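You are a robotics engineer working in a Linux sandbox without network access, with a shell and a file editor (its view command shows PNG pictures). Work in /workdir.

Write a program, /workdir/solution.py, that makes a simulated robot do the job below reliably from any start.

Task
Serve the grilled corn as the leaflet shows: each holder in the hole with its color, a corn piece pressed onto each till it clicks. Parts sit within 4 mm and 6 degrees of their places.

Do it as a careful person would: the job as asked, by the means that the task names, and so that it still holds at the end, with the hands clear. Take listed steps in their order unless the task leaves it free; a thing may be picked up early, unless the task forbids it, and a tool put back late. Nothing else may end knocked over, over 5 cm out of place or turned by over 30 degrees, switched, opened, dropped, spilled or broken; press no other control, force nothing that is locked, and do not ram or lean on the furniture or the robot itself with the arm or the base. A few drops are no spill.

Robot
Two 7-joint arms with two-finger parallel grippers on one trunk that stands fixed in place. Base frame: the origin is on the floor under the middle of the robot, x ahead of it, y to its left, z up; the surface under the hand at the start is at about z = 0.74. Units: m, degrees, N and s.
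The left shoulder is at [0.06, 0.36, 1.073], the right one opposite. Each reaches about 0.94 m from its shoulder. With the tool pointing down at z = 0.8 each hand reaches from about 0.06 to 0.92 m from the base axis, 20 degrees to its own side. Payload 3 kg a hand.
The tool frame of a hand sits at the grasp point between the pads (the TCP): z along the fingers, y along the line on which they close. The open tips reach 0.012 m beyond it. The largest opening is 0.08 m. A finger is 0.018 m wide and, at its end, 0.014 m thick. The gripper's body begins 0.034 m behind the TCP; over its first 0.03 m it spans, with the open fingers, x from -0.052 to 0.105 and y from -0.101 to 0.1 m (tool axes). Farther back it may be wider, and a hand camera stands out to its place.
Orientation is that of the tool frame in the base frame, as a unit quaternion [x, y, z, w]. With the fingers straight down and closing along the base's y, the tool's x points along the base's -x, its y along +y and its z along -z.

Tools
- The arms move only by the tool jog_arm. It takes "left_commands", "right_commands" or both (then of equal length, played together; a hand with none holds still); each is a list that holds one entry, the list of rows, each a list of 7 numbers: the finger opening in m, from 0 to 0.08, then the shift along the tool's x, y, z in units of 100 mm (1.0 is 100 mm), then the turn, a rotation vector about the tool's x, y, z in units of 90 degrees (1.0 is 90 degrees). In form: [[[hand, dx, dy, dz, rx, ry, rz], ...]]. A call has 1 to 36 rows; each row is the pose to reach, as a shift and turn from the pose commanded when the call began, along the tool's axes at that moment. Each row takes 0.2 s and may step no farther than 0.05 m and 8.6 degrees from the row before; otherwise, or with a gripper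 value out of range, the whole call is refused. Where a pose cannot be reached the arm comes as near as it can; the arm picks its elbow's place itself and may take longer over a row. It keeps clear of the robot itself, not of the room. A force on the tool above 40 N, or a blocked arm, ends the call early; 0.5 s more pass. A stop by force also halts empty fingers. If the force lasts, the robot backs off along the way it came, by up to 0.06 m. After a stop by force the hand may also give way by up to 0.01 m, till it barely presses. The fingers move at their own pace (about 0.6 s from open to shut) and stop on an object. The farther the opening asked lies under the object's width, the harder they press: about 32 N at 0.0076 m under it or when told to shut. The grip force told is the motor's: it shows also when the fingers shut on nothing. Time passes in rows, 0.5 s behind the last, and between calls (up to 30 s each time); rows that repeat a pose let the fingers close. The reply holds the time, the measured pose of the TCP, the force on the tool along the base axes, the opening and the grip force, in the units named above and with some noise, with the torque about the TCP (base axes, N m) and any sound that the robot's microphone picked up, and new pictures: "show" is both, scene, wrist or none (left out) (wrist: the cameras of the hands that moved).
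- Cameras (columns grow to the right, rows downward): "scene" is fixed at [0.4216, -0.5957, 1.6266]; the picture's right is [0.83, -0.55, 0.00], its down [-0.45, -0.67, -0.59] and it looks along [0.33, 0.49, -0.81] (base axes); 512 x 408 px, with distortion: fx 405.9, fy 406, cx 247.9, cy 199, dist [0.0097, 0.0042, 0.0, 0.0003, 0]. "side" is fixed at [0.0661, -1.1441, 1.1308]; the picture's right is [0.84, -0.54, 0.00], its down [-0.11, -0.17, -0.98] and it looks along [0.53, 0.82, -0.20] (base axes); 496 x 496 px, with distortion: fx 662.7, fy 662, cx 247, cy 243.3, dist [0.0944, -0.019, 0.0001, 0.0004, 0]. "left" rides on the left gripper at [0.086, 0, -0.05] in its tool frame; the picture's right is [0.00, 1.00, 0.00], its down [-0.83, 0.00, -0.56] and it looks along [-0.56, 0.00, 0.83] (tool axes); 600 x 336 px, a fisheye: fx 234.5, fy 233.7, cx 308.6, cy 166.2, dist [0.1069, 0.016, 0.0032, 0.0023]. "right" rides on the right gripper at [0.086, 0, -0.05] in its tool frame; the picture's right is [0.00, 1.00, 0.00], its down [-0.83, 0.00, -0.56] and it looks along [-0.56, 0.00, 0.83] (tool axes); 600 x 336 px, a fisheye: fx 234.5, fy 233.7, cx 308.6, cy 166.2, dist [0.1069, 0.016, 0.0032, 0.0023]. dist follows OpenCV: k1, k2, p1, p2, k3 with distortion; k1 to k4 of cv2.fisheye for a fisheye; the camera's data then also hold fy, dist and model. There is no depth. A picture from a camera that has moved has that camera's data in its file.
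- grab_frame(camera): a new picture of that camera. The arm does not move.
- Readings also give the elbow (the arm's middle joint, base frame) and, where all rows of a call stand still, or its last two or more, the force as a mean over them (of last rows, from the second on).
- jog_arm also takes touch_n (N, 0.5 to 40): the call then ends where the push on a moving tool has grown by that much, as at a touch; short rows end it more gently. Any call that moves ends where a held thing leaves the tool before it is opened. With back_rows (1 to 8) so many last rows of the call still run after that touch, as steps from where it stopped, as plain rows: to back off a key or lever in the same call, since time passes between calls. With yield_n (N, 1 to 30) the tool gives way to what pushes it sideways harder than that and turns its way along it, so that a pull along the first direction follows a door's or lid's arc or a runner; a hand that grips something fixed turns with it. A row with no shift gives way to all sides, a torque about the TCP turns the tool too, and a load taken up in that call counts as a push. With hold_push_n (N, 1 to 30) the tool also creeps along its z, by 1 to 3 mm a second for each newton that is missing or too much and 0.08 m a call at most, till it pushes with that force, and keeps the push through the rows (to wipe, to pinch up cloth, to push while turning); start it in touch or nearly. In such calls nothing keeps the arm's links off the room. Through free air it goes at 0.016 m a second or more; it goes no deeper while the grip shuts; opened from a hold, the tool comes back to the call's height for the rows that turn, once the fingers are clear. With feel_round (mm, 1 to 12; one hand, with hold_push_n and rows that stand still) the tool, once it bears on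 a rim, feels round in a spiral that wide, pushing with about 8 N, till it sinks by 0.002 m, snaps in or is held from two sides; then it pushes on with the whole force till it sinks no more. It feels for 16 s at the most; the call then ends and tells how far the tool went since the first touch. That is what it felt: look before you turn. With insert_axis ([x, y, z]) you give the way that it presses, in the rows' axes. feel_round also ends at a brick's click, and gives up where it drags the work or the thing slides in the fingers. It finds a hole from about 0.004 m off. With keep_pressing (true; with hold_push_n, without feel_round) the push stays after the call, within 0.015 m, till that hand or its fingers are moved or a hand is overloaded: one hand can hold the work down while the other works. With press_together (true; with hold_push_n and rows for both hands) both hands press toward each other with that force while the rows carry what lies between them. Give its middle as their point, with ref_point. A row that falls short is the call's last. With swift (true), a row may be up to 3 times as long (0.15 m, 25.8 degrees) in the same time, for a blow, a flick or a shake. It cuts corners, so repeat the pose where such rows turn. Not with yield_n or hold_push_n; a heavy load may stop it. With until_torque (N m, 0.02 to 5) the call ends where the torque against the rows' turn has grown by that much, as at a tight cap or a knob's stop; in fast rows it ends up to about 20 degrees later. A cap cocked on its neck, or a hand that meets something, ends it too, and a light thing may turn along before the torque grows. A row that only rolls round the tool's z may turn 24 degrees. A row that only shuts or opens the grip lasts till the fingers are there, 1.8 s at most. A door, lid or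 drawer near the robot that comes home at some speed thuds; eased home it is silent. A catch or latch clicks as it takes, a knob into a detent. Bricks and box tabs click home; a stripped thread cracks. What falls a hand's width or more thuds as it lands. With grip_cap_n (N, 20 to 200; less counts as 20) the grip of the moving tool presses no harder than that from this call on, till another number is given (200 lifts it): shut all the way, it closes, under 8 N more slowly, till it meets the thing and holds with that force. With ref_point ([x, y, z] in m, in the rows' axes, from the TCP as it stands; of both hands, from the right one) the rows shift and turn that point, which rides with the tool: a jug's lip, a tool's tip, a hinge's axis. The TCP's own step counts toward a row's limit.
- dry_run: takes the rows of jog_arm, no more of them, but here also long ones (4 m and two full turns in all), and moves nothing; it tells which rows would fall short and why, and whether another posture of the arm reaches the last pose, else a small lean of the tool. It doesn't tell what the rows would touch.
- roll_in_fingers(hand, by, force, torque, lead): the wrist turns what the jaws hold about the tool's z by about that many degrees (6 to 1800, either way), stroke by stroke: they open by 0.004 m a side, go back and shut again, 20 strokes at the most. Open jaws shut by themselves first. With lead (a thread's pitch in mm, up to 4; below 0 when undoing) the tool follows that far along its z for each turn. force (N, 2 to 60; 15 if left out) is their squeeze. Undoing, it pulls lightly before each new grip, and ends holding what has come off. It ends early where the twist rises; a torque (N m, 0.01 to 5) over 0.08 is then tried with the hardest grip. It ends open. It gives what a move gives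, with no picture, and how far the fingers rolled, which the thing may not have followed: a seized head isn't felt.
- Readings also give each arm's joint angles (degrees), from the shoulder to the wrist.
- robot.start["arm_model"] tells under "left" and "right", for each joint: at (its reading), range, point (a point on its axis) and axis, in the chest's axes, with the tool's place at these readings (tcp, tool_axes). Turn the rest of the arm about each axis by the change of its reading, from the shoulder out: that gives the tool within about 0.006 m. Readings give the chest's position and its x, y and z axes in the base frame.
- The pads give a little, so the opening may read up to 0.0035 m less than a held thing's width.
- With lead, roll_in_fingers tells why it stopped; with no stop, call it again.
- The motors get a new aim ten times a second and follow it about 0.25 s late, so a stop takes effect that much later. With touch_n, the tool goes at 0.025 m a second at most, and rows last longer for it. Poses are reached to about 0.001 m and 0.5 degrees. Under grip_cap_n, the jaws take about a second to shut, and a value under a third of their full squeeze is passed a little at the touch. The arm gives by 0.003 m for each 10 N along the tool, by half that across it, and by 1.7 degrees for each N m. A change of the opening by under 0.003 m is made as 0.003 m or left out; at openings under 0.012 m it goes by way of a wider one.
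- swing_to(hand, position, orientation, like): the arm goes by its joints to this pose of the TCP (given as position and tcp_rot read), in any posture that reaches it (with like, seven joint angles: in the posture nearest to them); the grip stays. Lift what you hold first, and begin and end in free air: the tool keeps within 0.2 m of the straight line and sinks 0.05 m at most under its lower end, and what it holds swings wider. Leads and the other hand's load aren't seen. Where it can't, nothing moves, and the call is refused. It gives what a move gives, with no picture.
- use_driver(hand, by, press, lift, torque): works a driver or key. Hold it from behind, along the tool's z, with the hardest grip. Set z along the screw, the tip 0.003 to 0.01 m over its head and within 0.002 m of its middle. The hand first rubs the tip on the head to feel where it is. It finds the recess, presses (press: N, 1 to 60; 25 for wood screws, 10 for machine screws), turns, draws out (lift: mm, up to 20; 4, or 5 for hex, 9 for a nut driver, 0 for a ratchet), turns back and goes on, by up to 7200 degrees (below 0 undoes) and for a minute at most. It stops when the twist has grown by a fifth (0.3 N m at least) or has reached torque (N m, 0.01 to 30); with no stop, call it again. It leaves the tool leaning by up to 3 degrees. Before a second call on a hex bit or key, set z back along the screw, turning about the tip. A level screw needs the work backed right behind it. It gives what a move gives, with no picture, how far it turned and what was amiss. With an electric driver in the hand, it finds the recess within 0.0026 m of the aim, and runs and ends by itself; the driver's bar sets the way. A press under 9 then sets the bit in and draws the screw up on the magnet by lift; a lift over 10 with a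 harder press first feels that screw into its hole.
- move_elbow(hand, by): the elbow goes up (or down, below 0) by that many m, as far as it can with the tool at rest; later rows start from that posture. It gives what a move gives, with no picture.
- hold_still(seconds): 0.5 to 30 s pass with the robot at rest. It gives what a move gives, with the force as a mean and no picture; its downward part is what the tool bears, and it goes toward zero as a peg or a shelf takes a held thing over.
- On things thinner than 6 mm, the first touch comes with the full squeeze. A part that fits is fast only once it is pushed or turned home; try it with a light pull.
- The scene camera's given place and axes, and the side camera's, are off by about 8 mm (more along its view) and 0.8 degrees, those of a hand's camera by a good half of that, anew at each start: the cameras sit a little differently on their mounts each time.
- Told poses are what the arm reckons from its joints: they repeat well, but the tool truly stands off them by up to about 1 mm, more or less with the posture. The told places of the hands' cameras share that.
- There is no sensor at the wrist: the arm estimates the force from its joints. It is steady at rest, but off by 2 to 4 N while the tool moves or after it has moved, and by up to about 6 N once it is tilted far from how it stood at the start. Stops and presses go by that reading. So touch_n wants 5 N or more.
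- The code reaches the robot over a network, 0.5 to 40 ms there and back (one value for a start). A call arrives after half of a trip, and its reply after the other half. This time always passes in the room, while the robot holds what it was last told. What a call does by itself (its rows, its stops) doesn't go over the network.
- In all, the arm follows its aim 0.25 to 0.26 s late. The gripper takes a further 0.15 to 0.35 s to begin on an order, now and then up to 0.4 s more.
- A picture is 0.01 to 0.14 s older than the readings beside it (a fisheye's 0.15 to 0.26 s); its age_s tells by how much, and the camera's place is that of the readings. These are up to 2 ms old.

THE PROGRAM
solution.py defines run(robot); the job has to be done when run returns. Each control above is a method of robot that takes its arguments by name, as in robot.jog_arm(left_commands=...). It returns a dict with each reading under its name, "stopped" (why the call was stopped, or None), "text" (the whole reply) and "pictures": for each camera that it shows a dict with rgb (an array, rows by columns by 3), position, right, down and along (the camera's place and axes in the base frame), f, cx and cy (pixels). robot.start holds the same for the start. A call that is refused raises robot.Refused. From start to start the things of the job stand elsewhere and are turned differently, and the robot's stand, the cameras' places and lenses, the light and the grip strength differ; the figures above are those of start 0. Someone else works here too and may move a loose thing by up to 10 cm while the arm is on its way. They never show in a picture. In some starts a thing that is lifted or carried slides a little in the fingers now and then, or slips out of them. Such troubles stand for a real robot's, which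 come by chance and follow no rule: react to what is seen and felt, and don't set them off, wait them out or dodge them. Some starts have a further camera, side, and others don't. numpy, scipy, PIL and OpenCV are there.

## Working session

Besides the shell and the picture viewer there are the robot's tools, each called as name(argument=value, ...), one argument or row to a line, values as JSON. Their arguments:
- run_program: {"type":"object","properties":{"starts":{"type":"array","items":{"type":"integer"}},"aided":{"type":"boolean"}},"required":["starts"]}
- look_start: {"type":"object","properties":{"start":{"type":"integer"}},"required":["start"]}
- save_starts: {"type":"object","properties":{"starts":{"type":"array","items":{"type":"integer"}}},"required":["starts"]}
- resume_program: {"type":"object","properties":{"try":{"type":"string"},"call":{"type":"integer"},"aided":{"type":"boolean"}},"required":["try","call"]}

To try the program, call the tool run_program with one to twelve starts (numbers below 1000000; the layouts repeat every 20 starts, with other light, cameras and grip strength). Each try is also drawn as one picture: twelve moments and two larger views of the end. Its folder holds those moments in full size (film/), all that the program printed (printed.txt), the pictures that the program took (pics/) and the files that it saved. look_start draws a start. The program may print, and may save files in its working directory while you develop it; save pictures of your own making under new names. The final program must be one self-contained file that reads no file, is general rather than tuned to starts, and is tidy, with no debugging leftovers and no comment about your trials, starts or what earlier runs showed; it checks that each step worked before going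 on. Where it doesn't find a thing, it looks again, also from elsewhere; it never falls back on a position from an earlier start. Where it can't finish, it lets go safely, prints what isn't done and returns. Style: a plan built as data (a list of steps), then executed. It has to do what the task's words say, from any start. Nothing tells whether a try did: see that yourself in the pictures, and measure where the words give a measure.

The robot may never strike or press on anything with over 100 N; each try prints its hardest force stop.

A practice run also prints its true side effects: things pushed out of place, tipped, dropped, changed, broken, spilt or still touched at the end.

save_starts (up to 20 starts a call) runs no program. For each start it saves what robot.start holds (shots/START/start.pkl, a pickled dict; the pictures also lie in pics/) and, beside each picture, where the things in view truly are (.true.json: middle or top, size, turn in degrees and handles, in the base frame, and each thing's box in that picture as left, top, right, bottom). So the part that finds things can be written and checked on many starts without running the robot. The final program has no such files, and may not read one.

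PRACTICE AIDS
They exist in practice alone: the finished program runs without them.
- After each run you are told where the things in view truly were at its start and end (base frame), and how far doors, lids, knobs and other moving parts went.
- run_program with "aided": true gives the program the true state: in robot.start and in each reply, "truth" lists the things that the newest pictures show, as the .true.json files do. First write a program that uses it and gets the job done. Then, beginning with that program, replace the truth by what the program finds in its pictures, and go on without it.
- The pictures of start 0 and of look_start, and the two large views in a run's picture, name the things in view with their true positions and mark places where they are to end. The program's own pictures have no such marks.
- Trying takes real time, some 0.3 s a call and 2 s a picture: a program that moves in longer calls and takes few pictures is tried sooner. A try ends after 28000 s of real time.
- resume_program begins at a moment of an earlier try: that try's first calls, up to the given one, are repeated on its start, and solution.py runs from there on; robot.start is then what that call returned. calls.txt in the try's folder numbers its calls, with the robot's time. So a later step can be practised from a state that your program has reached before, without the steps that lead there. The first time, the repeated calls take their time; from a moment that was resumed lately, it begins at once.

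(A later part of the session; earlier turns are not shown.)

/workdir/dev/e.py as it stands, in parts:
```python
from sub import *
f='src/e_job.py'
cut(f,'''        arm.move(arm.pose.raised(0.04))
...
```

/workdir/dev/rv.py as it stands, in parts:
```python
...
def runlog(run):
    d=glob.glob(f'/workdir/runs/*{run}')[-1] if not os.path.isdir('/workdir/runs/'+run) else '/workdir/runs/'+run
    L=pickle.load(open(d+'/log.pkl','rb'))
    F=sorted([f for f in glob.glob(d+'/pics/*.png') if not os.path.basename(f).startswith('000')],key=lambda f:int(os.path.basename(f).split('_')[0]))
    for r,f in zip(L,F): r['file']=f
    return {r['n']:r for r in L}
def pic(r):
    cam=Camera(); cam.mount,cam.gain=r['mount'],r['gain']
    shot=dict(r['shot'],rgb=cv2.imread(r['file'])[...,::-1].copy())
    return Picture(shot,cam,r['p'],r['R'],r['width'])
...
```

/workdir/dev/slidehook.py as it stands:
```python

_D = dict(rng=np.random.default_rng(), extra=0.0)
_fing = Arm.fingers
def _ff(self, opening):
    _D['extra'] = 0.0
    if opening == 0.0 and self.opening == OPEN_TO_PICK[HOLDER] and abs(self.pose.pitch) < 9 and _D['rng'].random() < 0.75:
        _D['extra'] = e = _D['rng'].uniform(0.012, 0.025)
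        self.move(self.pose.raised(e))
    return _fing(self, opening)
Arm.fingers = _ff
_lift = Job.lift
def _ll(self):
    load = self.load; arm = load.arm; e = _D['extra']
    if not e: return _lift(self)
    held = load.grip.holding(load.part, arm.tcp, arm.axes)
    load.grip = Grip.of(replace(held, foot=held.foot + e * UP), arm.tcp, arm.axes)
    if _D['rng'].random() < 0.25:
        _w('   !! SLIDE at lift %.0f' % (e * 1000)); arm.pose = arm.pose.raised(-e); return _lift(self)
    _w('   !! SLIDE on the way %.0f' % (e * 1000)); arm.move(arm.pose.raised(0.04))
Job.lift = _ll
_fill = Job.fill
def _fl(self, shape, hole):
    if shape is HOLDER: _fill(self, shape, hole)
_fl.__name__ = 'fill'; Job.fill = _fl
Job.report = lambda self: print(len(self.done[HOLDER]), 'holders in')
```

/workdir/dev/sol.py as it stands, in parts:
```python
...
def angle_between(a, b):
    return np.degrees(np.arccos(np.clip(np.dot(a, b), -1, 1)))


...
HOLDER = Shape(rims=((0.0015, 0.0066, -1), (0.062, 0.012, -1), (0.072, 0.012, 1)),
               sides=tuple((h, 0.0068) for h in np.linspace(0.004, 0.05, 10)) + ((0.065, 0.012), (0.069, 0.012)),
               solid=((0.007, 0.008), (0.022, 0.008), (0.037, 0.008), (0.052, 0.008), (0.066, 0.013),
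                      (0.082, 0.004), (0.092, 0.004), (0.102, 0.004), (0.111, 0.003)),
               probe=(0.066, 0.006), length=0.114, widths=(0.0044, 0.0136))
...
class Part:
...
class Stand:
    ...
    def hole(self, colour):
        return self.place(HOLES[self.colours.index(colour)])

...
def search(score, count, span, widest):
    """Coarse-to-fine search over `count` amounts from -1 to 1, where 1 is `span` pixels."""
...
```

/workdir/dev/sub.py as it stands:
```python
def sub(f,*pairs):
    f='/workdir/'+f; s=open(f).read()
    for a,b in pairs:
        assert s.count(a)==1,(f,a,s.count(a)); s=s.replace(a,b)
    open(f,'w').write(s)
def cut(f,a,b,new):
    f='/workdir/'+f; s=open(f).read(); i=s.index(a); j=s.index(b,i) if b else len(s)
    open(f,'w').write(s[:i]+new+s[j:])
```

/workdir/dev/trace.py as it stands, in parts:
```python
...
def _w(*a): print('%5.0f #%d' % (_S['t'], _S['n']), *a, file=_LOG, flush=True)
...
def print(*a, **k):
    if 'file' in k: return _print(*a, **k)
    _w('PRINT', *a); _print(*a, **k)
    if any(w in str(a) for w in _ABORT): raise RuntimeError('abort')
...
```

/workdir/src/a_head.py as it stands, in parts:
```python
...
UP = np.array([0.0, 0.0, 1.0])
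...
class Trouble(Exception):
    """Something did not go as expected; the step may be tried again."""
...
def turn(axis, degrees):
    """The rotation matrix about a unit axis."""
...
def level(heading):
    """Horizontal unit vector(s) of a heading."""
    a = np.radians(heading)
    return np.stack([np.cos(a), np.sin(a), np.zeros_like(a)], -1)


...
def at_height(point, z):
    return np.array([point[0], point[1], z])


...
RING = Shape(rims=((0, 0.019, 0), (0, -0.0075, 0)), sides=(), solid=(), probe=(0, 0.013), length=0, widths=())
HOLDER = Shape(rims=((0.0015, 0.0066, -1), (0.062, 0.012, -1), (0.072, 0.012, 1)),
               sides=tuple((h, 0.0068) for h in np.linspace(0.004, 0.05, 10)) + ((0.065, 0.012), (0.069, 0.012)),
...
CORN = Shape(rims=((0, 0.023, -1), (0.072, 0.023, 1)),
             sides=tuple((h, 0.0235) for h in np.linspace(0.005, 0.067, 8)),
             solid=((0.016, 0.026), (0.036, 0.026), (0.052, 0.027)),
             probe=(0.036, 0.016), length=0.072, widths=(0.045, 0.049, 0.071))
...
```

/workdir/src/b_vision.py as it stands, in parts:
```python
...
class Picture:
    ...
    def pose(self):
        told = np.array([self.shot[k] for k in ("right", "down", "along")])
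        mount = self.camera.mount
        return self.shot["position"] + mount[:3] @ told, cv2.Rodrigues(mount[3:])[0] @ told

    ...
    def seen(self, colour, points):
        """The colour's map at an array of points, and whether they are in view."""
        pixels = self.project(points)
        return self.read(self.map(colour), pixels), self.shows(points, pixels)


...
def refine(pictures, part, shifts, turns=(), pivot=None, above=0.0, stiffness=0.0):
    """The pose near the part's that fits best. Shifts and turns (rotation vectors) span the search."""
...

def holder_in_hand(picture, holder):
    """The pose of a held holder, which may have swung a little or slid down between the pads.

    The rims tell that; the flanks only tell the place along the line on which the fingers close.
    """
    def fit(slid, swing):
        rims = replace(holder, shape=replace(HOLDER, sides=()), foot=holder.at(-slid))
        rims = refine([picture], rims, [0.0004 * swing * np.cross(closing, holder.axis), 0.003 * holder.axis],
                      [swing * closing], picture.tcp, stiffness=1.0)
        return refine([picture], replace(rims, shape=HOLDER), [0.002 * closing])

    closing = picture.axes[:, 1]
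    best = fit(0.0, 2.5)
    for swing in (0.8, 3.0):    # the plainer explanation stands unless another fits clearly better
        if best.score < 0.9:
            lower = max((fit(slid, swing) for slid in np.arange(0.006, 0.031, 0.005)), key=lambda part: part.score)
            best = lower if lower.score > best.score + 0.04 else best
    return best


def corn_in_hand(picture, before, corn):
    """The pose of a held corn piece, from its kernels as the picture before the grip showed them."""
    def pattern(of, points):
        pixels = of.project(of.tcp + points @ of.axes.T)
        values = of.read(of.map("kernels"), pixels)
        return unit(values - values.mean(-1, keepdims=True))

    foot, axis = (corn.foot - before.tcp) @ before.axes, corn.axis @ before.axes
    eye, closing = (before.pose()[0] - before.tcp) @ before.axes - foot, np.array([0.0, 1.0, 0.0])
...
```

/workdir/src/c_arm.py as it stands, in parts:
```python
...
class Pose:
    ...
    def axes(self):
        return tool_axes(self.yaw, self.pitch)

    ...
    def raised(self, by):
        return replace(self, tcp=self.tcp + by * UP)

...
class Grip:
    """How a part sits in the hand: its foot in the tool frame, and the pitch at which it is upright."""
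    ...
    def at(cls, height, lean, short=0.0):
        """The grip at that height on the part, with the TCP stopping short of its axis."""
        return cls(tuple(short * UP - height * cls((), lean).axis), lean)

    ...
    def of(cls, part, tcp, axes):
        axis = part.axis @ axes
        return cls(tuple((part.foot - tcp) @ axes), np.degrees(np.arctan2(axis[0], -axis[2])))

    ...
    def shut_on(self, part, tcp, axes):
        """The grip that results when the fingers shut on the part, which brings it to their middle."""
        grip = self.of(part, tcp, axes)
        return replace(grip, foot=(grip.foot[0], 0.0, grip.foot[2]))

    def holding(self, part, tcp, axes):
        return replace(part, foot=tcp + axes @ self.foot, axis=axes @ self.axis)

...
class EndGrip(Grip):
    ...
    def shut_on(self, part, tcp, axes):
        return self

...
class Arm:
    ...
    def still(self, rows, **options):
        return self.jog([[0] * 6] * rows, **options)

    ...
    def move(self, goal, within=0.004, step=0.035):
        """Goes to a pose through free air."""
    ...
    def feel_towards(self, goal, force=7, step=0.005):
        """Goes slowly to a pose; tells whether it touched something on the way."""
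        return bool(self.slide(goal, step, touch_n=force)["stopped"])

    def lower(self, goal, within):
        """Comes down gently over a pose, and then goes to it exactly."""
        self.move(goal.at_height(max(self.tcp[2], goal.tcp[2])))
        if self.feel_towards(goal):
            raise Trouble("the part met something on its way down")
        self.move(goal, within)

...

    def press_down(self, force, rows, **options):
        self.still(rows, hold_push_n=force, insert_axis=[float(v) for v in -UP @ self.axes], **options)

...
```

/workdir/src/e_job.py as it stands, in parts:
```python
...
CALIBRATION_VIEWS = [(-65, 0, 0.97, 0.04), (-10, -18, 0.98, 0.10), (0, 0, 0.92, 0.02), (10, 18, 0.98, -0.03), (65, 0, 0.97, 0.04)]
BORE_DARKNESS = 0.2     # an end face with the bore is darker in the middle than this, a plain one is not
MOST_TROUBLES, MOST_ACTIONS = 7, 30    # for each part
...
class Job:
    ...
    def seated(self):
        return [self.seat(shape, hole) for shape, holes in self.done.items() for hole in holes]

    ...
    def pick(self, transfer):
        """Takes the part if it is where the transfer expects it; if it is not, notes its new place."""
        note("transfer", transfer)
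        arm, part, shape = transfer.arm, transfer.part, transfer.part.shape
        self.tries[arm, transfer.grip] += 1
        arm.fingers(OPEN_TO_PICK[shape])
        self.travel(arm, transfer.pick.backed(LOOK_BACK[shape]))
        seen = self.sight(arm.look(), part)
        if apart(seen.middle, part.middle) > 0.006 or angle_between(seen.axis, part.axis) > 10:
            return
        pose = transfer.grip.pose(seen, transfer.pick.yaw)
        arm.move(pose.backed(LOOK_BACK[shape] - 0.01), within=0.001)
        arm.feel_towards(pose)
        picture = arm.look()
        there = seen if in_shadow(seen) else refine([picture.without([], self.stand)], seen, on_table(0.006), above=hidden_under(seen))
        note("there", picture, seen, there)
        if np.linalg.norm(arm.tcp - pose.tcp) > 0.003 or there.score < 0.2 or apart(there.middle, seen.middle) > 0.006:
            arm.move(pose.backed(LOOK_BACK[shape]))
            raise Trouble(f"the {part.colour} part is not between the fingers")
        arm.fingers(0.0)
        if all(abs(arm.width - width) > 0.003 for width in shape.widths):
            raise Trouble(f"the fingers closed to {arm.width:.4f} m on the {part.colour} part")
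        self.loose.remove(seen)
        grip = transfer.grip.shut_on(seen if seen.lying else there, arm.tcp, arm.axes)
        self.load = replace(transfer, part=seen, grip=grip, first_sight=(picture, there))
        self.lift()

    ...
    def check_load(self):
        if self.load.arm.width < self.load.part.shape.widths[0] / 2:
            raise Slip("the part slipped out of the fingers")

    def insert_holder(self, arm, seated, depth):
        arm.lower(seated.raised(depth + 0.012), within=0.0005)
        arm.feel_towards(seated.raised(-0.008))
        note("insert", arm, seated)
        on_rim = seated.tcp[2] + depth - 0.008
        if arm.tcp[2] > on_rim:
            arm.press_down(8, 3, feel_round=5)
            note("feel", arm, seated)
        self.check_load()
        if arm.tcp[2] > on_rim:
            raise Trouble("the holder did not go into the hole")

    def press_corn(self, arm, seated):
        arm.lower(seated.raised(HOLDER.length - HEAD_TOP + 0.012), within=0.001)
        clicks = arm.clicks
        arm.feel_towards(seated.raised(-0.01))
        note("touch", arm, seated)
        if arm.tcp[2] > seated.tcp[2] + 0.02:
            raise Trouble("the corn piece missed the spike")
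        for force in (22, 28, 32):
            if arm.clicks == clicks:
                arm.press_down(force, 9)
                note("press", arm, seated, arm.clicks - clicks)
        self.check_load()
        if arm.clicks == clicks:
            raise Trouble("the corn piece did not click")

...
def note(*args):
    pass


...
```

```bash
cd /workdir/dev; python3 - <<'E'
from sub import *
sub('src/a_head.py',("(0.072, 0.012, 1)),","(0.073, 0.012, 1)),"))
sub('src/b_vision.py',("for swing in (0.8, 3.0):","for swing in (0.3, 3.0):"))
cut('src/e_job.py','    def insert_holder','    def press_corn','''    def insert_holder(self, arm, seated, depth):
        """Sinks the holder into its hole; where it lands on the rim, it is lifted and tried a little aside."""
        arm.lower(seated.raised(depth + 0.012), within=0.002)
        for x, y in NUDGES:
            aim = replace(seated, tcp=seated.tcp + turn(UP, seated.yaw) @ (x, y, 0) / 1000)
            arm.move(aim.at_height(arm.tcp[2]), within=0.0005)
            arm.feel_towards(aim.raised(-0.008))
            note("insert", arm, seated)
            self.check_load()
            if arm.tcp[2] < seated.tcp[2] + depth - 0.008:
                return
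            arm.move(arm.pose.raised(0.005))
        raise Trouble("the holder did not go into the hole")

''')
sub('src/e_job.py',("BORE_DARKNESS = 0.2 ","""# Offsets (mm) at which a holder is tried on its hole, in this order.
NUDGES = [(0, 0), (2, 0), (-2, 0), (1, 1.8), (-1, -1.8), (-1, 1.8), (1, -1.8), (4, 0), (-4, 0), (3, 1.8), (-3, -1.8), (-3, 1.8), (3, -1.8)]
BORE_DARKNESS = 0.2 """),
("shut_on(seen if seen.lying else there, arm.tcp","shut_on(there if shape is CORN and not seen.lying else seen, arm.tcp"))
sub('src/c_arm.py',("""    def press_down(self, force, rows, **options):
        self.still(rows, hold_push_n=force, insert_axis=[float(v) for v in -UP @ self.axes], **options)""","""    def press_down(self, force):
        self.still(9, hold_push_n=force, insert_axis=[float(v) for v in -UP @ self.axes])"""))
sub('src/e_job.py',("arm.press_down(force, 9)","arm.press_down(force)"))
E
cat >> slidehook.py <<'E'
_sp = Job.sight_place
def _spp(self, picture, shape, hole):
    off = _D['rng'].uniform(0.0015, 0.003) * level(_D['rng'].uniform(0, 360)); _w('   !! OFF', off * 1000)
    return _sp(self, picture, shape, hole) + off
Job.sight_place = _spp
E
sed -i 's/random() < 0.75/random() < 0.6/; s/random() < 0.25/random() < 0.1/' slidehook.py; cd ..; cat src/*.py dev/trace.py dev/slidehook.py > solution.py; python3 -m py_compile solution.py; cd dev; python3 t25.py 020_start61 020_start65 020_start63
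```

```text
020_start61 5+16s r0.94/2 w0.88/2 b0.93/2 g0.91/3 p0.88/2 c0.95/3 c0.82/3 c0.80/2 c0.79/2 c0.64/2 
020_start65 6+15s r0.90/1 w0.80/1 b0.86/0 g0.96/2 p0.92/1 c0.95/4 c0.89/2 c0.88/2 c0.77/2 c0.69/2 
020_start63 5+14s r0.88/2 w0.83/2 b0.94/1 g0.68/2 p0.89/2 c0.91/3 c0.90/3 c0.89/2 c0.85/3 c0.82/2 
```

run_program(
  starts=[0,6,12,15],
  aided=true,
)

```text
start 0: the program ran to its end; ended at 292 s after 209 calls; force stops 0; side effects: none; picture: runs/023_start0/film.png
truly, at the start (base frame, m): corn stand middle [0.703, -0.05, 0.763], turned 55.0 degrees; red corn holder middle [0.649, 0.356, 0.801], turned -88.0 degrees; white corn holder middle [0.774, 0.241, 0.801], turned -88.0 degrees; blue corn holder middle [0.654, 0.236, 0.801], turned -88.0 degrees; green corn holder middle [0.768, 0.361, 0.801], turned -88.0 degrees; purple corn holder middle [0.711, 0.298, 0.801], turned -88.0 degrees; grilled corn piece middle [0.784, -0.324, 0.78], turned 90.0 degrees; grilled corn piece middle [0.784, -0.456, 0.78], turned 90.0 degrees; grilled corn piece middle [0.718, -0.39, 0.78], turned 90.0 degrees; grilled corn piece middle [0.652, -0.324, 0.78], turned 90.0 degrees; grilled corn piece middle [0.523, -0.376, 0.764], turned 70.0 degrees; black prep tray middle [0.711, 0.298, 0.752], turned -88.0 degrees
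truly, at the end (base frame, m): corn stand middle [0.703, -0.05, 0.763], turned 55.0 degrees; red corn holder middle [0.614, -0.134, 0.812], turned -128.0 degrees; white corn holder middle [0.689, -0.113, 0.812], turned -99.0 degrees; blue corn holder middle [0.682, -0.035, 0.812], turned -109.0 degrees; green corn holder middle [0.757, -0.014, 0.812], turned -146.0 degrees; purple corn holder middle [0.75, 0.063, 0.812], turned -105.0 degrees; grilled corn piece middle [0.784, -0.324, 0.78], turned 90.0 degrees; grilled corn piece middle [0.784, -0.456, 0.78], turned 90.0 degrees; grilled corn piece middle [0.718, -0.39, 0.78], turned 90.0 degrees; grilled corn piece middle [0.652, -0.324, 0.78], turned 90.0 degrees; grilled corn piece middle [0.523, -0.376, 0.764], turned 70.0 degrees
5 holders in

start 6: the program ran to its end; ended at 307 s after 226 calls; force stops 0; side effects: none; picture: runs/023_start6/film.png
truly, at the start (base frame, m): corn stand middle [0.61, -0.005, 0.763], turned 83.0 degrees; red corn holder middle [0.579, 0.347, 0.801], turned -85.0 degrees; white corn holder middle [0.709, 0.239, 0.801], turned -85.0 degrees; blue corn holder middle [0.59, 0.228, 0.801], turned -85.0 degrees; green corn holder middle [0.698, 0.358, 0.801], turned -85.0 degrees; purple corn holder middle [0.644, 0.293, 0.801], turned -85.0 degrees; grilled corn piece middle [0.702, -0.248, 0.78], turned 98.0 degrees; grilled corn piece middle [0.721, -0.379, 0.78], turned 98.0 degrees; grilled corn piece middle [0.647, -0.323, 0.78], turned 98.0 degrees; grilled corn piece middle [0.572, -0.267, 0.78], turned 98.0 degrees; grilled corn piece middle [0.613, -0.4, 0.768], turned 54.0 degrees; brown prep tray middle [0.647, -0.323, 0.745], turned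 -82.0 degrees; black prep tray middle [0.644, 0.293, 0.752], turned -85.0 degrees
truly, at the end (base frame, m): corn stand middle [0.61, -0.005, 0.763], turned 83.0 degrees; red corn holder middle [0.569, -0.121, 0.812], turned -96.0 degrees; white corn holder middle [0.627, -0.068, 0.812], turned -111.0 degrees; blue corn holder middle [0.585, -0.002, 0.812], turned -90.0 degrees; green corn holder middle [0.642, 0.051, 0.812], turned -113.0 degrees; purple corn holder middle [0.601, 0.117, 0.812], turned -102.0 degrees; grilled corn piece middle [0.702, -0.248, 0.78], turned 98.0 degrees; grilled corn piece middle [0.721, -0.379, 0.78], turned 98.0 degrees; grilled corn piece middle [0.647, -0.323, 0.78], turned 98.0 degrees; grilled corn piece middle [0.572, -0.267, 0.78], turned 98.0 degrees; grilled corn piece middle [0.613, -0.4, 0.768], turned 54.0 degrees; napkin middle [0.626, -0.634, 0.757], its own corners [[0.604, -0.635, 0.74], [0.559, -0.707, 0.741], [0.653, -0.636, 0.741], [0.661, -0.51, 0.743]], 23% lying open
5 holders in

start 12: the program crashed; ended at 1041 s after 900 calls; force stops 0; side effects: holder green is still touched; picture: runs/023_start12/film.png
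truly, at the start (base frame, m): corn stand middle [0.611, -0.024, 0.763], turned 161.0 degrees; red corn holder middle [0.621, 0.314, 0.801], turned -93.0 degrees; white corn holder middle [0.734, 0.187, 0.801], turned -93.0 degrees; blue corn holder middle [0.614, 0.194, 0.801], turned -93.0 degrees; green corn holder middle [0.741, 0.307, 0.801], turned -93.0 degrees; purple corn holder middle [0.678, 0.25, 0.801], turned -93.0 degrees; grilled corn piece middle [0.728, -0.319, 0.78], turned 89.0 degrees; grilled corn piece middle [0.725, -0.451, 0.78], turned 89.0 degrees; grilled corn piece middle [0.66, -0.383, 0.78], turned 89.0 degrees; grilled corn piece middle [0.596, -0.315, 0.78], turned 89.0 degrees; grilled corn piece middle [0.476, -0.399, 0.764], turned -173.0 degrees; brown prep tray middle [0.66, -0.383, 0.745], turned -91.0 degrees; black prep tray middle [0.678, 0.25, 0.752], turned -93.0 degrees
truly, at the end (base frame, m): corn stand middle [0.611, -0.024, 0.763], turned 161.0 degrees; red corn holder middle [0.619, 0.42, 0.751], turned 89.0 degrees; white corn holder middle [0.683, -0.019, 0.799], turned -120.0 degrees; blue corn holder middle [0.603, -0.047, 0.812], turned -112.0 degrees; green corn holder middle [0.548, 0.026, 0.848], turned -119.0 degrees; purple corn holder middle [0.681, 0.244, 0.801], turned -91.0 degrees; grilled corn piece middle [0.728, -0.319, 0.78], turned 89.0 degrees; grilled corn piece middle [0.725, -0.451, 0.78], turned 89.0 degrees; grilled corn piece middle [0.66, -0.383, 0.78], turned 89.0 degrees; grilled corn piece middle [0.596, -0.315, 0.78], turned 89.0 degrees; grilled corn piece middle [0.476, -0.399, 0.764], turned -173.0 degrees; black prep tray middle [0.681, 0.244, 0.752], turned -92.0 degrees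; corn leaflet middle [0.91, -0.094, 0.873], turned -90.0 degrees; brown prep tray middle [0.66, -0.383, 0.745], turned -91.0 degrees
deliver: the holder did not go into the hole
deliver: the holder did not go into the hole
put back: the holder did not go into the hole
deliver: the holder did not go into the hole
deliver: the holder did not go into the hole
fetch: the red part is no longer where it was
deliver: the place for the part is not where it was
deliver: the holder did not go into the hole
deliver: the part is not seen at its place
deliver: the holder did not go into the hole
Traceback (most recent call last):
  File "solution.py", line 1634, in run
    try: _run(robot)
         ~~~~^^^^^^^
  File "solution.py", line 1567, in run
    job.attempt(action, *arguments)
    ~~~~~~~~~~~^^^^^^^^^^^^^^^^^^^^
  File "solution.py", line 1500, in attempt
    action(*arguments)
    ~~~~~~^^^^^^^^^^^^
  File "solution.py", line 1664, in _fl
    if shape is HOLDER: _fill(self, shape, hole)
                        ~~~~~^^^^^^^^^^^^^^^^^^^
  File "solution.py", line 1533, in fill
    worked = self.attempt(self.deliver if self.load.troubles < 2 else self.put_back)
  File "solution.py", line 1500, in attempt
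    action(*arguments)
    ~~~~~~^^^^^^^^^^^^
  File "solution.py", line 1410, in deliver
    self.insert_holder(arm, pose, sunk(goal))
    ~~~~~~~~~~~~~~~~~~^^^^^^^^^^^^^^^^^^^^^^^
  File "solution.py", line 1444, in insert_holder
    arm.move(aim.at_height(arm.tcp[2]), within=0.0005)
    ~~~~~~~~^^^^^^^^^^^^^^^^^^^^^^^^^^^^^^^^^^^^^^^^^^
  File "solution.py", line 859, in move
    stopped = self.slide(goal, step)["stopped"]
              ~~~~~~~~~~^^^^^^^^^^^^
  File "solution.py", line 849, in slide
    reply = self.jog([[*(pose.tcp - self.tcp) @ self.axes * 10,
  File "solution.py", line 830, in jog
    return self.command(self.robot.jog_arm, **commands, **options)
           ~~~~~~~~~~~~^^^^^^^^^^^^^^^^^^^^^^^^^^^^^^^^^^^^^^^^^^^
  File "solution.py", line 1613, in _j
    if _S['n'] > 900: raise RuntimeError('too many calls')
                      ^^^^^^^^^^^^^^^^^^^^^^^^^^^^^^^^^^^^
RuntimeError: too many calls

start 15: the program crashed; ended at 1786 s after 900 calls; force stops 0; side effects: none; picture: runs/023_start15/film.png
truly, at the start (base frame, m): corn stand middle [0.657, -0.001, 0.763], turned 62.0 degrees; red corn holder middle [0.588, 0.36, 0.801], turned -82.0 degrees; white corn holder middle [0.723, 0.257, 0.801], turned -82.0 degrees; blue corn holder middle [0.604, 0.241, 0.801], turned -82.0 degrees; green corn holder middle [0.707, 0.376, 0.801], turned -82.0 degrees; purple corn holder middle [0.655, 0.308, 0.801], turned -82.0 degrees; grilled corn piece middle [0.731, -0.263, 0.78], turned 87.0 degrees; grilled corn piece middle [0.725, -0.395, 0.78], turned 87.0 degrees; grilled corn piece middle [0.662, -0.326, 0.78], turned 87.0 degrees; grilled corn piece middle [0.599, -0.256, 0.78], turned 87.0 degrees; grilled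 corn piece middle [0.573, -0.366, 0.768], turned -99.0 degrees; black prep tray middle [0.655, 0.308, 0.752], turned -82.0 degrees; brown prep tray middle [0.662, -0.326, 0.745], turned -93.0 degrees
truly, at the end (base frame, m): corn stand middle [0.657, -0.001, 0.763], turned 62.0 degrees; red corn holder middle [0.578, -0.095, 0.812], turned -123.0 degrees; white corn holder middle [0.65, -0.065, 0.812], turned -110.0 degrees; blue corn holder middle [0.662, 0.023, 0.799], turned -170.0 degrees; green corn holder middle [0.707, 0.041, 0.812], turned -110.0 degrees; purple corn holder middle [0.611, 0.172, 0.752], turned -99.0 degrees; grilled corn piece middle [0.731, -0.263, 0.78], turned 87.0 degrees; grilled corn piece middle [0.725, -0.395, 0.78], turned 87.0 degrees; grilled corn piece middle [0.662, -0.326, 0.78], turned 87.0 degrees; grilled corn piece middle [0.599, -0.256, 0.78], turned 87.0 degrees; grilled corn piece middle [0.573, -0.366, 0.768], turned -99.0 degrees; brown prep tray middle [0.662, -0.326, 0.745], turned -93.0 degrees; napkin middle [0.626, -0.634, 0.757], its own corners [[0.604, -0.635, 0.74], [0.558, -0.707, 0.741], [0.653, -0.636, 0.741], [0.661, -0.51, 0.743]], 23% lying open
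he blue hole
fetch: no way was found to the blue hole
fetch: no way was found to the blue hole
Traceback (most recent call last):
  File "solution.py", line 1634, in run
    try: _run(robot)
         ~~~~^^^^^^^
  File "solution.py", line 1567, in run
    job.attempt(action, *arguments)
    ~~~~~~~~~~~^^^^^^^^^^^^^^^^^^^^
  File "solution.py", line 1500, in attempt
    action(*arguments)
    ~~~~~~^^^^^^^^^^^^
  File "solution.py", line 1664, in _fl
    if shape is HOLDER: _fill(self, shape, hole)
                        ~~~~~^^^^^^^^^^^^^^^^^^^
  File "solution.py", line 1527, in fill
    worked = self.attempt(self.look_again, shape, hole)
  File "solution.py", line 1500, in attempt
    action(*arguments)
    ~~~~~~^^^^^^^^^^^^
  File "solution.py", line 1258, in look_again
    self.find_loose(shape, pictures + self.survey_anew())
                                      ~~~~~~~~~~~~~~~~^^
  File "solution.py", line 1218, in survey_anew
    return [picture for arm in sorted(self.arms, key=self.is_parked) for picture in self.survey(arm, views)]
                                                                                    ~~~~~~~~~~~^^^^^^^^^^^^
  File "solution.py", line 1147, in survey
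    return [self.look_from(arm, Pose(np.array(place) * [1, -arm.sense, 1], 0.0, pitch)) for place, pitch in views]
            ~~~~~~~~~~~~~~^^^^^^^^^^^^^^^^^^^^^^^^^^^^^^^^^^^^^^^^^^^^^^^^^^^^^^^^^^^^^
  File "solution.py", line 1141, in look_from
    self.travel(arm, pose)
    ~~~~~~~~~~~^^^^^^^^^^^
  File "solution.py", line 1098, in travel
    self.fly(arm, goal)
    ~~~~~~~~^^^^^^^^^^^
  File "solution.py", line 1120, in fly
    arm.straighten()
    ~~~~~~~~~~~~~~^^
  File "solution.py", line 836, in straighten
    self.command(self.robot.swing_to, hand=self.side, position=self.tcp.tolist(),
    ~~~~~~~~~~~~^^^^^^^^^^^^^^^^^^^^^^^^^^^^^^^^^^^^^^^^^^^^^^^^^^^^^^^^^^^^^^^^^
  File "solution.py", line 1613, in _j
    if _S['n'] > 900: raise RuntimeError('too many calls')
                      ^^^^^^^^^^^^^^^^^^^^^^^^^^^^^^^^^^^^
RuntimeError: too many calls
```

```bash
cd /workdir/runs; cat > /tmp/ins.py <<'E'
import sys,re
for s in sys.argv[1:]:
    print('==',s); o=[]; n=0
    for l in open(f'{s}/trace.txt'):
        if re.search('SLIDE|OFF|PRINT|thud',l): o.append('\n'+l.strip()[:70] if 'OFF' not in l else l.split('OFF')[1].strip())
        elif ' held ' in l and 'NOM' in l: o.append('\n  '+re.sub(r'@\[.*?\]','',l.split('held')[1].split('NOM')[0].strip()))
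        elif ' mark ' in l: o.append('mark'+l.split('err')[1].split('shift')[0])
        elif ' insert ' in l: o.append('z%.0f'%float(l.split('[')[1].split(']')[0].split()[2]))
    print('\n'.join(' '.join(o).split('\n')[:26]))
E
python3 /tmp/ins.py 023_start12 023_start15 023_start0 | grep -v "^  [a-z]* sc.*dlean [-0-9.]* $"
```

```text
== 023_start12

  red sc 0.95 err [ 0.2 -1.1 -0.9] tilt 0/0 dfoot [-0.7 -0.7  0.4] dlean 0.4 [1.  2.2 0. ] mark [-0.5 -1.7 -0.1]  z32 z32 z32 z32 z32 z32 z31 z31 z31 z31 z31 z32 z31 
163 #122 PRINT deliver: the holder did not go into the hole 
  red sc 0.91 err [ 1.5 -2.3 -0.5] tilt 5/1 dfoot [ 1.3  0.1 -0.1] dlean -0.9 [1.3 2.1 0. ] mark [-0.3 -1.5 -0.1]  z31 z31 z31 z32 z31 z31 z31 z31 z31 z31 z31 z32 z31 
230 #197 PRINT deliver: the holder did not go into the hole 
  red sc 0.82 err [ 3.8 -1.9 -1.7] tilt 6/0 dfoot [ 0.2 -0.5  0.4] dlean -0.0 z19 z18 z19 z19 z18 z18 z18 z18 z18 z18 z18 z18 z18 
299 #271 PRINT put back: the holder did not go into the hole 
  red sc 0.81 err [ 5.2 -1.4 -1.7] tilt 9/1 dfoot [ 1.1  0.3 -0.1] dlean -0.6 z18 z18 z19 z18 z18 z18 z18 z18 z-2 
  red sc 0.86 err [ 0.7 -1.8  2.8] tilt 11/0 dfoot [-0.3 -0.9 -2. ] dlean -0.1 [-1.9  2.   0. ] mark [-0.7 -1.7 -0.1]  z34 z34 z34 z34 z34 z33 z33 z33 z33 z33 z33 z33 z33 
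437 #411 PRINT deliver: the holder did not go into the hole 
  red sc 0.83 err [ 1.4 -2.8  1.5] tilt 14/0 dfoot [-0.3  0.  -0. ] dlean 0.2 [-0.9  1.6  0. ] mark [-0.8 -1.6 -0.1]  z33 z33 z33 z33 z33 z33 z33 z33 z33 z33 z33 z33 z33 
509 #485 PRINT deliver: the holder did not go into the hole 
  red sc 0.82 err [ 2.7 -1.3  1.2] tilt 15/0 dfoot [ 0.2  0.2 -0. ] dlean -0.1 z1 
538 #503 PRINT fetch: the red part is no longer where it was [0.1 1.6 0. ] mark [-1.2 -9.8 -0.1]  
652 #561 PRINT deliver: the place for the part is not where it was 
687 #582    !! SLIDE at lift 20 
  white sc 0.86 err [-0.5 -0.4  1.1] tilt 0/0 dfoot [ 0.  -0.5 18.6] dlean 0.0 [1.1 2.7 0. ] mark [-0.4 -1.5 -0.1]  z33 z33 z33 z33 z33 z33 z32 z32 z32 z32 z32 z32 z31 
751 #653 PRINT deliver: the holder did not go into the hole 
  white sc 0.81 err [ 4.5 -4.5 -4.4] tilt 11/3 dfoot [ 6.  -1.3  3.6] dlean -2.8 [0.1 1.9 0. ] mark [-0.3 -0.8 -0.1]  z28 z28 z27 z27 z26 z26 z25 z24 z24 
810 #711 PRINT deliver: the part is not seen at its place 
886 #744    !! SLIDE on the way 14 
  blue sc 0.85 err [-0.3 -0.5  1.2] tilt 0/0 dfoot [-0.  -0.7 12.7] dlean 0.0 [ 2.3 -0.2  0. ] mark [-0.4 -0.9 -0.1]  z1 
917 #768    !! SLIDE on the way 17 
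== 023_start15

  white sc 0.88 err [-0.8 -0.3  0.6] tilt 0/0 dfoot [-0.3 -0.6 -0.6] dlean 0.0 [2.5 1.1 0. ] mark [-0.3 -0.4 -0. ]  z32 z33 z32 z32 z1 
152 #94    !! SLIDE on the way 18 
  green sc 0.87 err [-1.3 -0.3  1.2] tilt 0/0 dfoot [-0.  -0.3 17.2] dlean 0.0 [-2.   0.7  0. ] mark [-0.3 -0.3 -0. ]  z1 
  red sc 0.92 err [-0.6 -1.1  1. ] tilt 0/0 dfoot [ 0.5 -0.7 -1.1] dlean -0.4 [-1.6 -0.2  0. ] mark [-0.5 -0.1 -0. ]  z1 
216 #141    !! SLIDE on the way 21 
  purple sc 0.82 err [-0.4 -0.5 -0.1] tilt 0/0 dfoot [-0.3 -0.6 20.8] dlean 0.1 [0.1 2.2 0. ] mark [ 0.4 -0.4 -0. ]  z32 z32 z32 z32 z32 z32 z32 z32 z32 z32 z32 z31 z31 
274 #207 PRINT deliver: the holder did not go into the hole 
  purple sc 0.80 err [ 4.8 -2.5 -3.9] tilt 10/2 dfoot [4.9 0.2 2.3] dlean -2.3 [-1.   1.1  0. ] mark [ 0.3 -0.2 -0. ]  z29 z29 z29 z29 z28 z28 z27 z27 z26 z26 z24 z-8 
345 #280 PRINT deliver: the part is not seen at its place 
379 #299 PRINT fetch: no way was found to the purple hole 
439 #321 PRINT fetch: no way was found to the purple hole 
496 #345 PRINT fetch: no way was found to the purple hole 
552 #369 PRINT fetch: no way was found to the purple hole 
607 #390 PRINT fetch: no way was found to the purple hole 
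638 #403    !! SLIDE on the way 23 
  blue sc 0.83 err [ 0.1 -0.3 -0.3] tilt 0/0 dfoot [-0.2 -0.6 23. ] dlean 0.0 [ 0.4 -2.3  0. ] mark [-0.2 -0.1 -0. ]  z32 z32 z32 z32 z32 z31 z31 z31 z31 z31 z30 z30 z30 
698 #469 PRINT deliver: the holder did not go into the hole 
  blue sc 0.71 err [ 5.3 -4.3 -5.1] tilt 13/4 dfoot [ 7.3 -0.3  3.7] dlean -3.4 [ 0.1 -1.6  0. ] mark [-0.4 -0.3 -0. ]  z27 z27 z26 z26 z25 z25 z24 z24 
754 #523 PRINT deliver: the part is not seen at its place 
790 #545 PRINT fetch: no way was found to the blue hole 
854 #567 PRINT fetch: no way was found to the blue hole 
920 #590 PRINT fetch: no way was found to the blue hole 
988 #614 PRINT fetch: no way was found to the blue hole 
== 023_start0

  green sc 0.97 err [ 2.  -0.1  0.3] tilt 0/0 dfoot [-0.2  0.7  0.1] dlean -0.0 [1.3 2.6 0. ] mark [2.1 1.1 0.5]  z32 z31 z31 z31 z31 z31 z-0 
  white sc 0.90 err [ 2.9  0.5 -0.4] tilt 0/0 dfoot [0.4 0.9 0. ] dlean -0.3 [-1.7  0.9  0. ] mark [3.  0.5 0.5]  z31 z-1 
  purple sc 0.97 err [1.7 0.8 1.4] tilt 0/0 dfoot [-0.2  0.7 -1.2] dlean 0.0 [-0.9  2.   0. ] mark [1.5 1.1 0.5]  z32 z1 
230 #160    !! SLIDE on the way 22 
  red sc 0.81 err [2.1 0.1 0.7] tilt 0/0 dfoot [-0.   0.7 21.1] dlean 0.1 [ 1.8 -1.7  0. ] mark [ 2.9 -0.4  0.5]  z32 z33 z1 
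269 #192    !! SLIDE on the way 24 
  blue sc 0.83 err [3.1 0.2 0. ] tilt 0/0 dfoot [-0.1  0.5 24.2] dlean -0.0 [ 0.1 -2.1  0. ] mark [2.2 0.5 0.5]  z-1 
292 #209 PRINT 5 holders in
```

```bash
cd /workdir/dev; python3 - <<'E'
from sub import *
cut('src/e_job.py','    def insert_holder','    def press_corn','''    def insert_holder(self, arm, seated, depth):
        """Sinks the holder into its hole. It goes slowly past the rim, since a hard touch there swings it."""
        arm.lower(seated.raised(depth + 0.012), within=0.0005)
        if arm.feel_towards(seated.raised(depth - 0.01), force=6, step=0.0015):
            note("rim", arm, seated)
            arm.press_down(8, 3, feel_round=5)
            note("feel", arm, seated)
        else:
            arm.feel_towards(seated.raised(-0.008))
        note("insert", arm, seated)
        self.check_load()
        if arm.tcp[2] > seated.tcp[2] + depth - 0.012:
            raise Trouble("the holder did not go into the hole")

''')
cut('src/e_job.py','# Offsets (mm) at which','BORE_DARKNESS = 0.2 ','')
sub('src/c_arm.py',("""    def press_down(self, force):
        self.still(9, hold_push_n=force, insert_axis=[float(v) for v in -UP @ self.axes])""","""    def press_down(self, force, rows, **options):
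        self.still(rows, hold_push_n=force, insert_axis=[float(v) for v in -UP @ self.axes], **options)"""))
sub('src/e_job.py',("arm.press_down(force)","arm.press_down(force, 9)"))
cut('src/b_vision.py','def holder_in_hand','def corn_in_hand','''def holder_in_hand(picture, holder):
    """The pose of a held holder, which may have slid down between the pads or swung about them.

    The rims tell that; the flanks only tell the place along the line on which the fingers close.
    """
    def fit(slid, swung, play):
        swing = turn(closing, swung)
        rims = replace(holder, shape=replace(HOLDER, sides=()), axis=swing @ holder.axis,
                       foot=picture.tcp + swing @ (holder.at(-slid) - picture.tcp))
        rims = refine([picture], rims, [0.0004 * play * np.cross(closing, rims.axis), 0.003 * rims.axis],
                      [play * closing], picture.tcp, stiffness=1.0)
        return refine([picture], replace(rims, shape=HOLDER), [0.002 * closing])

    closing, slides = picture.axes[:, 1], np.arange(0.006, 0.031, 0.005)
    best = fit(0, 0, 2.5)
    for guesses in (zip(slides, [0] * 5, [0.3] * 5), zip(slides, [0] * 5, [3] * 5), zip([0] * 4, (-8, -4, 4, 8), [2.5] * 4)):
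        if best.score < 0.9:    # the plainer explanation stands unless another fits clearly better
            other = max((fit(*guess) for guess in guesses), key=lambda part: part.score)
            best = other if other.score > best.score + 0.04 else best
    return best


''')
sub('src/b_vision.py',("""    for guesses in (zip(slides, [0] * 5, [0.3] * 5), zip(slides, [0] * 5, [3] * 5), zip([0] * 4, (-8, -4, 4, 8), [2.5] * 4)):
""","""    for guesses in ([(slid, 0, 0.3) for slid in slides], [(slid, 0, 3) for slid in slides],
                    [(0, swung, 2.5) for swung in (-8, -4, 4, 8)]):
"""))
E
cat > t36.py <<'E'
from rv import *
for run in ('023_start12','023_start15'):
    L=runlog(run); prev=None
    for k in sorted(L):
        r=L[k]; tags=dict(r['notes'])
        if 'there' in tags: prev=None
        if 'held' not in tags: continue
        c,ring,col,foot,axis,sc=tags['held'][-1]; old=Part(HOLDER,col,foot,axis,sc)
        t=[t for t in r['truth'] if col+' corn' in t['name']][0]
        if prev is not None and t['tilt']>2:
            f=holder_in_hand(pic(r),prev.holding(old,r['p'],r['R'])); prev=Grip.of(f,r['p'],r['R'])
            print(run,k,col,'true tilt',t['tilt'],'old',(old.middle-t['centre'])*1e3,'new',(f.middle-t['centre'])*1e3,'%.2f tilt %.1f'%(f.score,angle_between(f.axis,UP)))
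        else: prev=Grip.of(old,r['p'],r['R'])
E
python3 t36.py
```

```text
023_start12 129 red true tilt 5 old [ 1.51 -2.31 -0.47] new [ 1.51 -2.31 -0.47] 0.91 tilt 0.8
023_start12 207 red true tilt 6 old [ 3.76 -1.88 -1.7 ] new [-0.02 -1.07 -0.34] 0.93 tilt 7.2
023_start12 281 red true tilt 9 old [ 5.19 -1.37 -1.73] new [ 0.39 -0.74 -0.12] 0.93 tilt 9.6
023_start12 343 red true tilt 11 old [ 0.72 -1.8   2.75] new [ 0.7  -1.77  2.68] 0.86 tilt 0.2
023_start12 419 red true tilt 14 old [ 1.44 -2.79  1.49] new [ 1.5  -2.78  1.47] 0.83 tilt 0.2
023_start12 493 red true tilt 15 old [ 2.75 -1.32  1.2 ] new [ 2.7  -1.31  1.24] 0.82 tilt 0.3
023_start12 661 white true tilt 11 old [ 4.47 -4.46 -4.41] new [-0.42 -0.2   0.63] 0.88 tilt 11.1
023_start12 846 green true tilt 10 old [ 3.54 -3.41 -2.75] new [ 3.54 -3.41 -2.75] 0.82 tilt 2.0
023_start15 217 purple true tilt 10 old [ 4.76 -2.47 -3.95] new [ 4.76 -2.47 -3.95] 0.80 tilt 2.3
023_start15 478 blue true tilt 13 old [ 5.31 -4.35 -5.09] new [ 5.31 -4.35 -5.09] 0.71 tilt 3.5
```

```bash
cd /workdir; ls; cat dev/build.sh; wc -l src/*.py; cat dev/slidehook.py; ls runs | tail -20; ls /tmp/ins.py
```

```text
__pycache__
dev
pics
runs
shots
solution.py
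src
src_v1
start0
view
#!/bin/bash
cd /workdir; cat src/*.py dev/trace.py > solution.py; python3 -m py_compile solution.py && wc -l solution.py
  189 src/a_head.py
  473 src/b_vision.py
  241 src/c_arm.py
  123 src/d_plan.py
  543 src/e_job.py
 1569 total

_D = dict(rng=np.random.default_rng(), extra=0.0)
_fing = Arm.fingers
def _ff(self, opening):
    _D['extra'] = 0.0
    if opening == 0.0 and self.opening == OPEN_TO_PICK[HOLDER] and abs(self.pose.pitch) < 9 and _D['rng'].random() < 0.6:
        _D['extra'] = e = _D['rng'].uniform(0.012, 0.025)
        self.move(self.pose.raised(e))
    return _fing(self, opening)
Arm.fingers = _ff
_lift = Job.lift
def _ll(self):
    load = self.load; arm = load.arm; e = _D['extra']
    if not e: return _lift(self)
    held = load.grip.holding(load.part, arm.tcp, arm.axes)
    load.grip = Grip.of(replace(held, foot=held.foot + e * UP), arm.tcp, arm.axes)
    if _D['rng'].random() < 0.1:
        _w('   !! SLIDE at lift %.0f' % (e * 1000)); arm.pose = arm.pose.raised(-e); return _lift(self)
    _w('   !! SLIDE on the way %.0f' % (e * 1000)); arm.move(arm.pose.raised(0.04))
Job.lift = _ll
_fill = Job.fill
def _fl(self, shape, hole):
    if shape is HOLDER: _fill(self, shape, hole)
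_fl.__name__ = 'fill'; Job.fill = _fl
Job.report = lambda self: print(len(self.done[HOLDER]), 'holders in')
_sp = Job.sight_place
def _spp(self, picture, shape, hole):
    off = _D['rng'].uniform(0.0015, 0.003) * level(_D['rng'].uniform(0, 360)); _w('   !! OFF', off * 1000)
    return _sp(self, picture, shape, hole) + off
Job.sight_place = _spp
021_start1
021_start10
021_start13
021_start16
021_start18
021_start19
021_start3
021_start4
021_start7
021_start8
022_start0
022_start11
022_start14
022_start2
022_start5
022_start9
023_start0
023_start12
023_start15
023_start6
/tmp/ins.py
```

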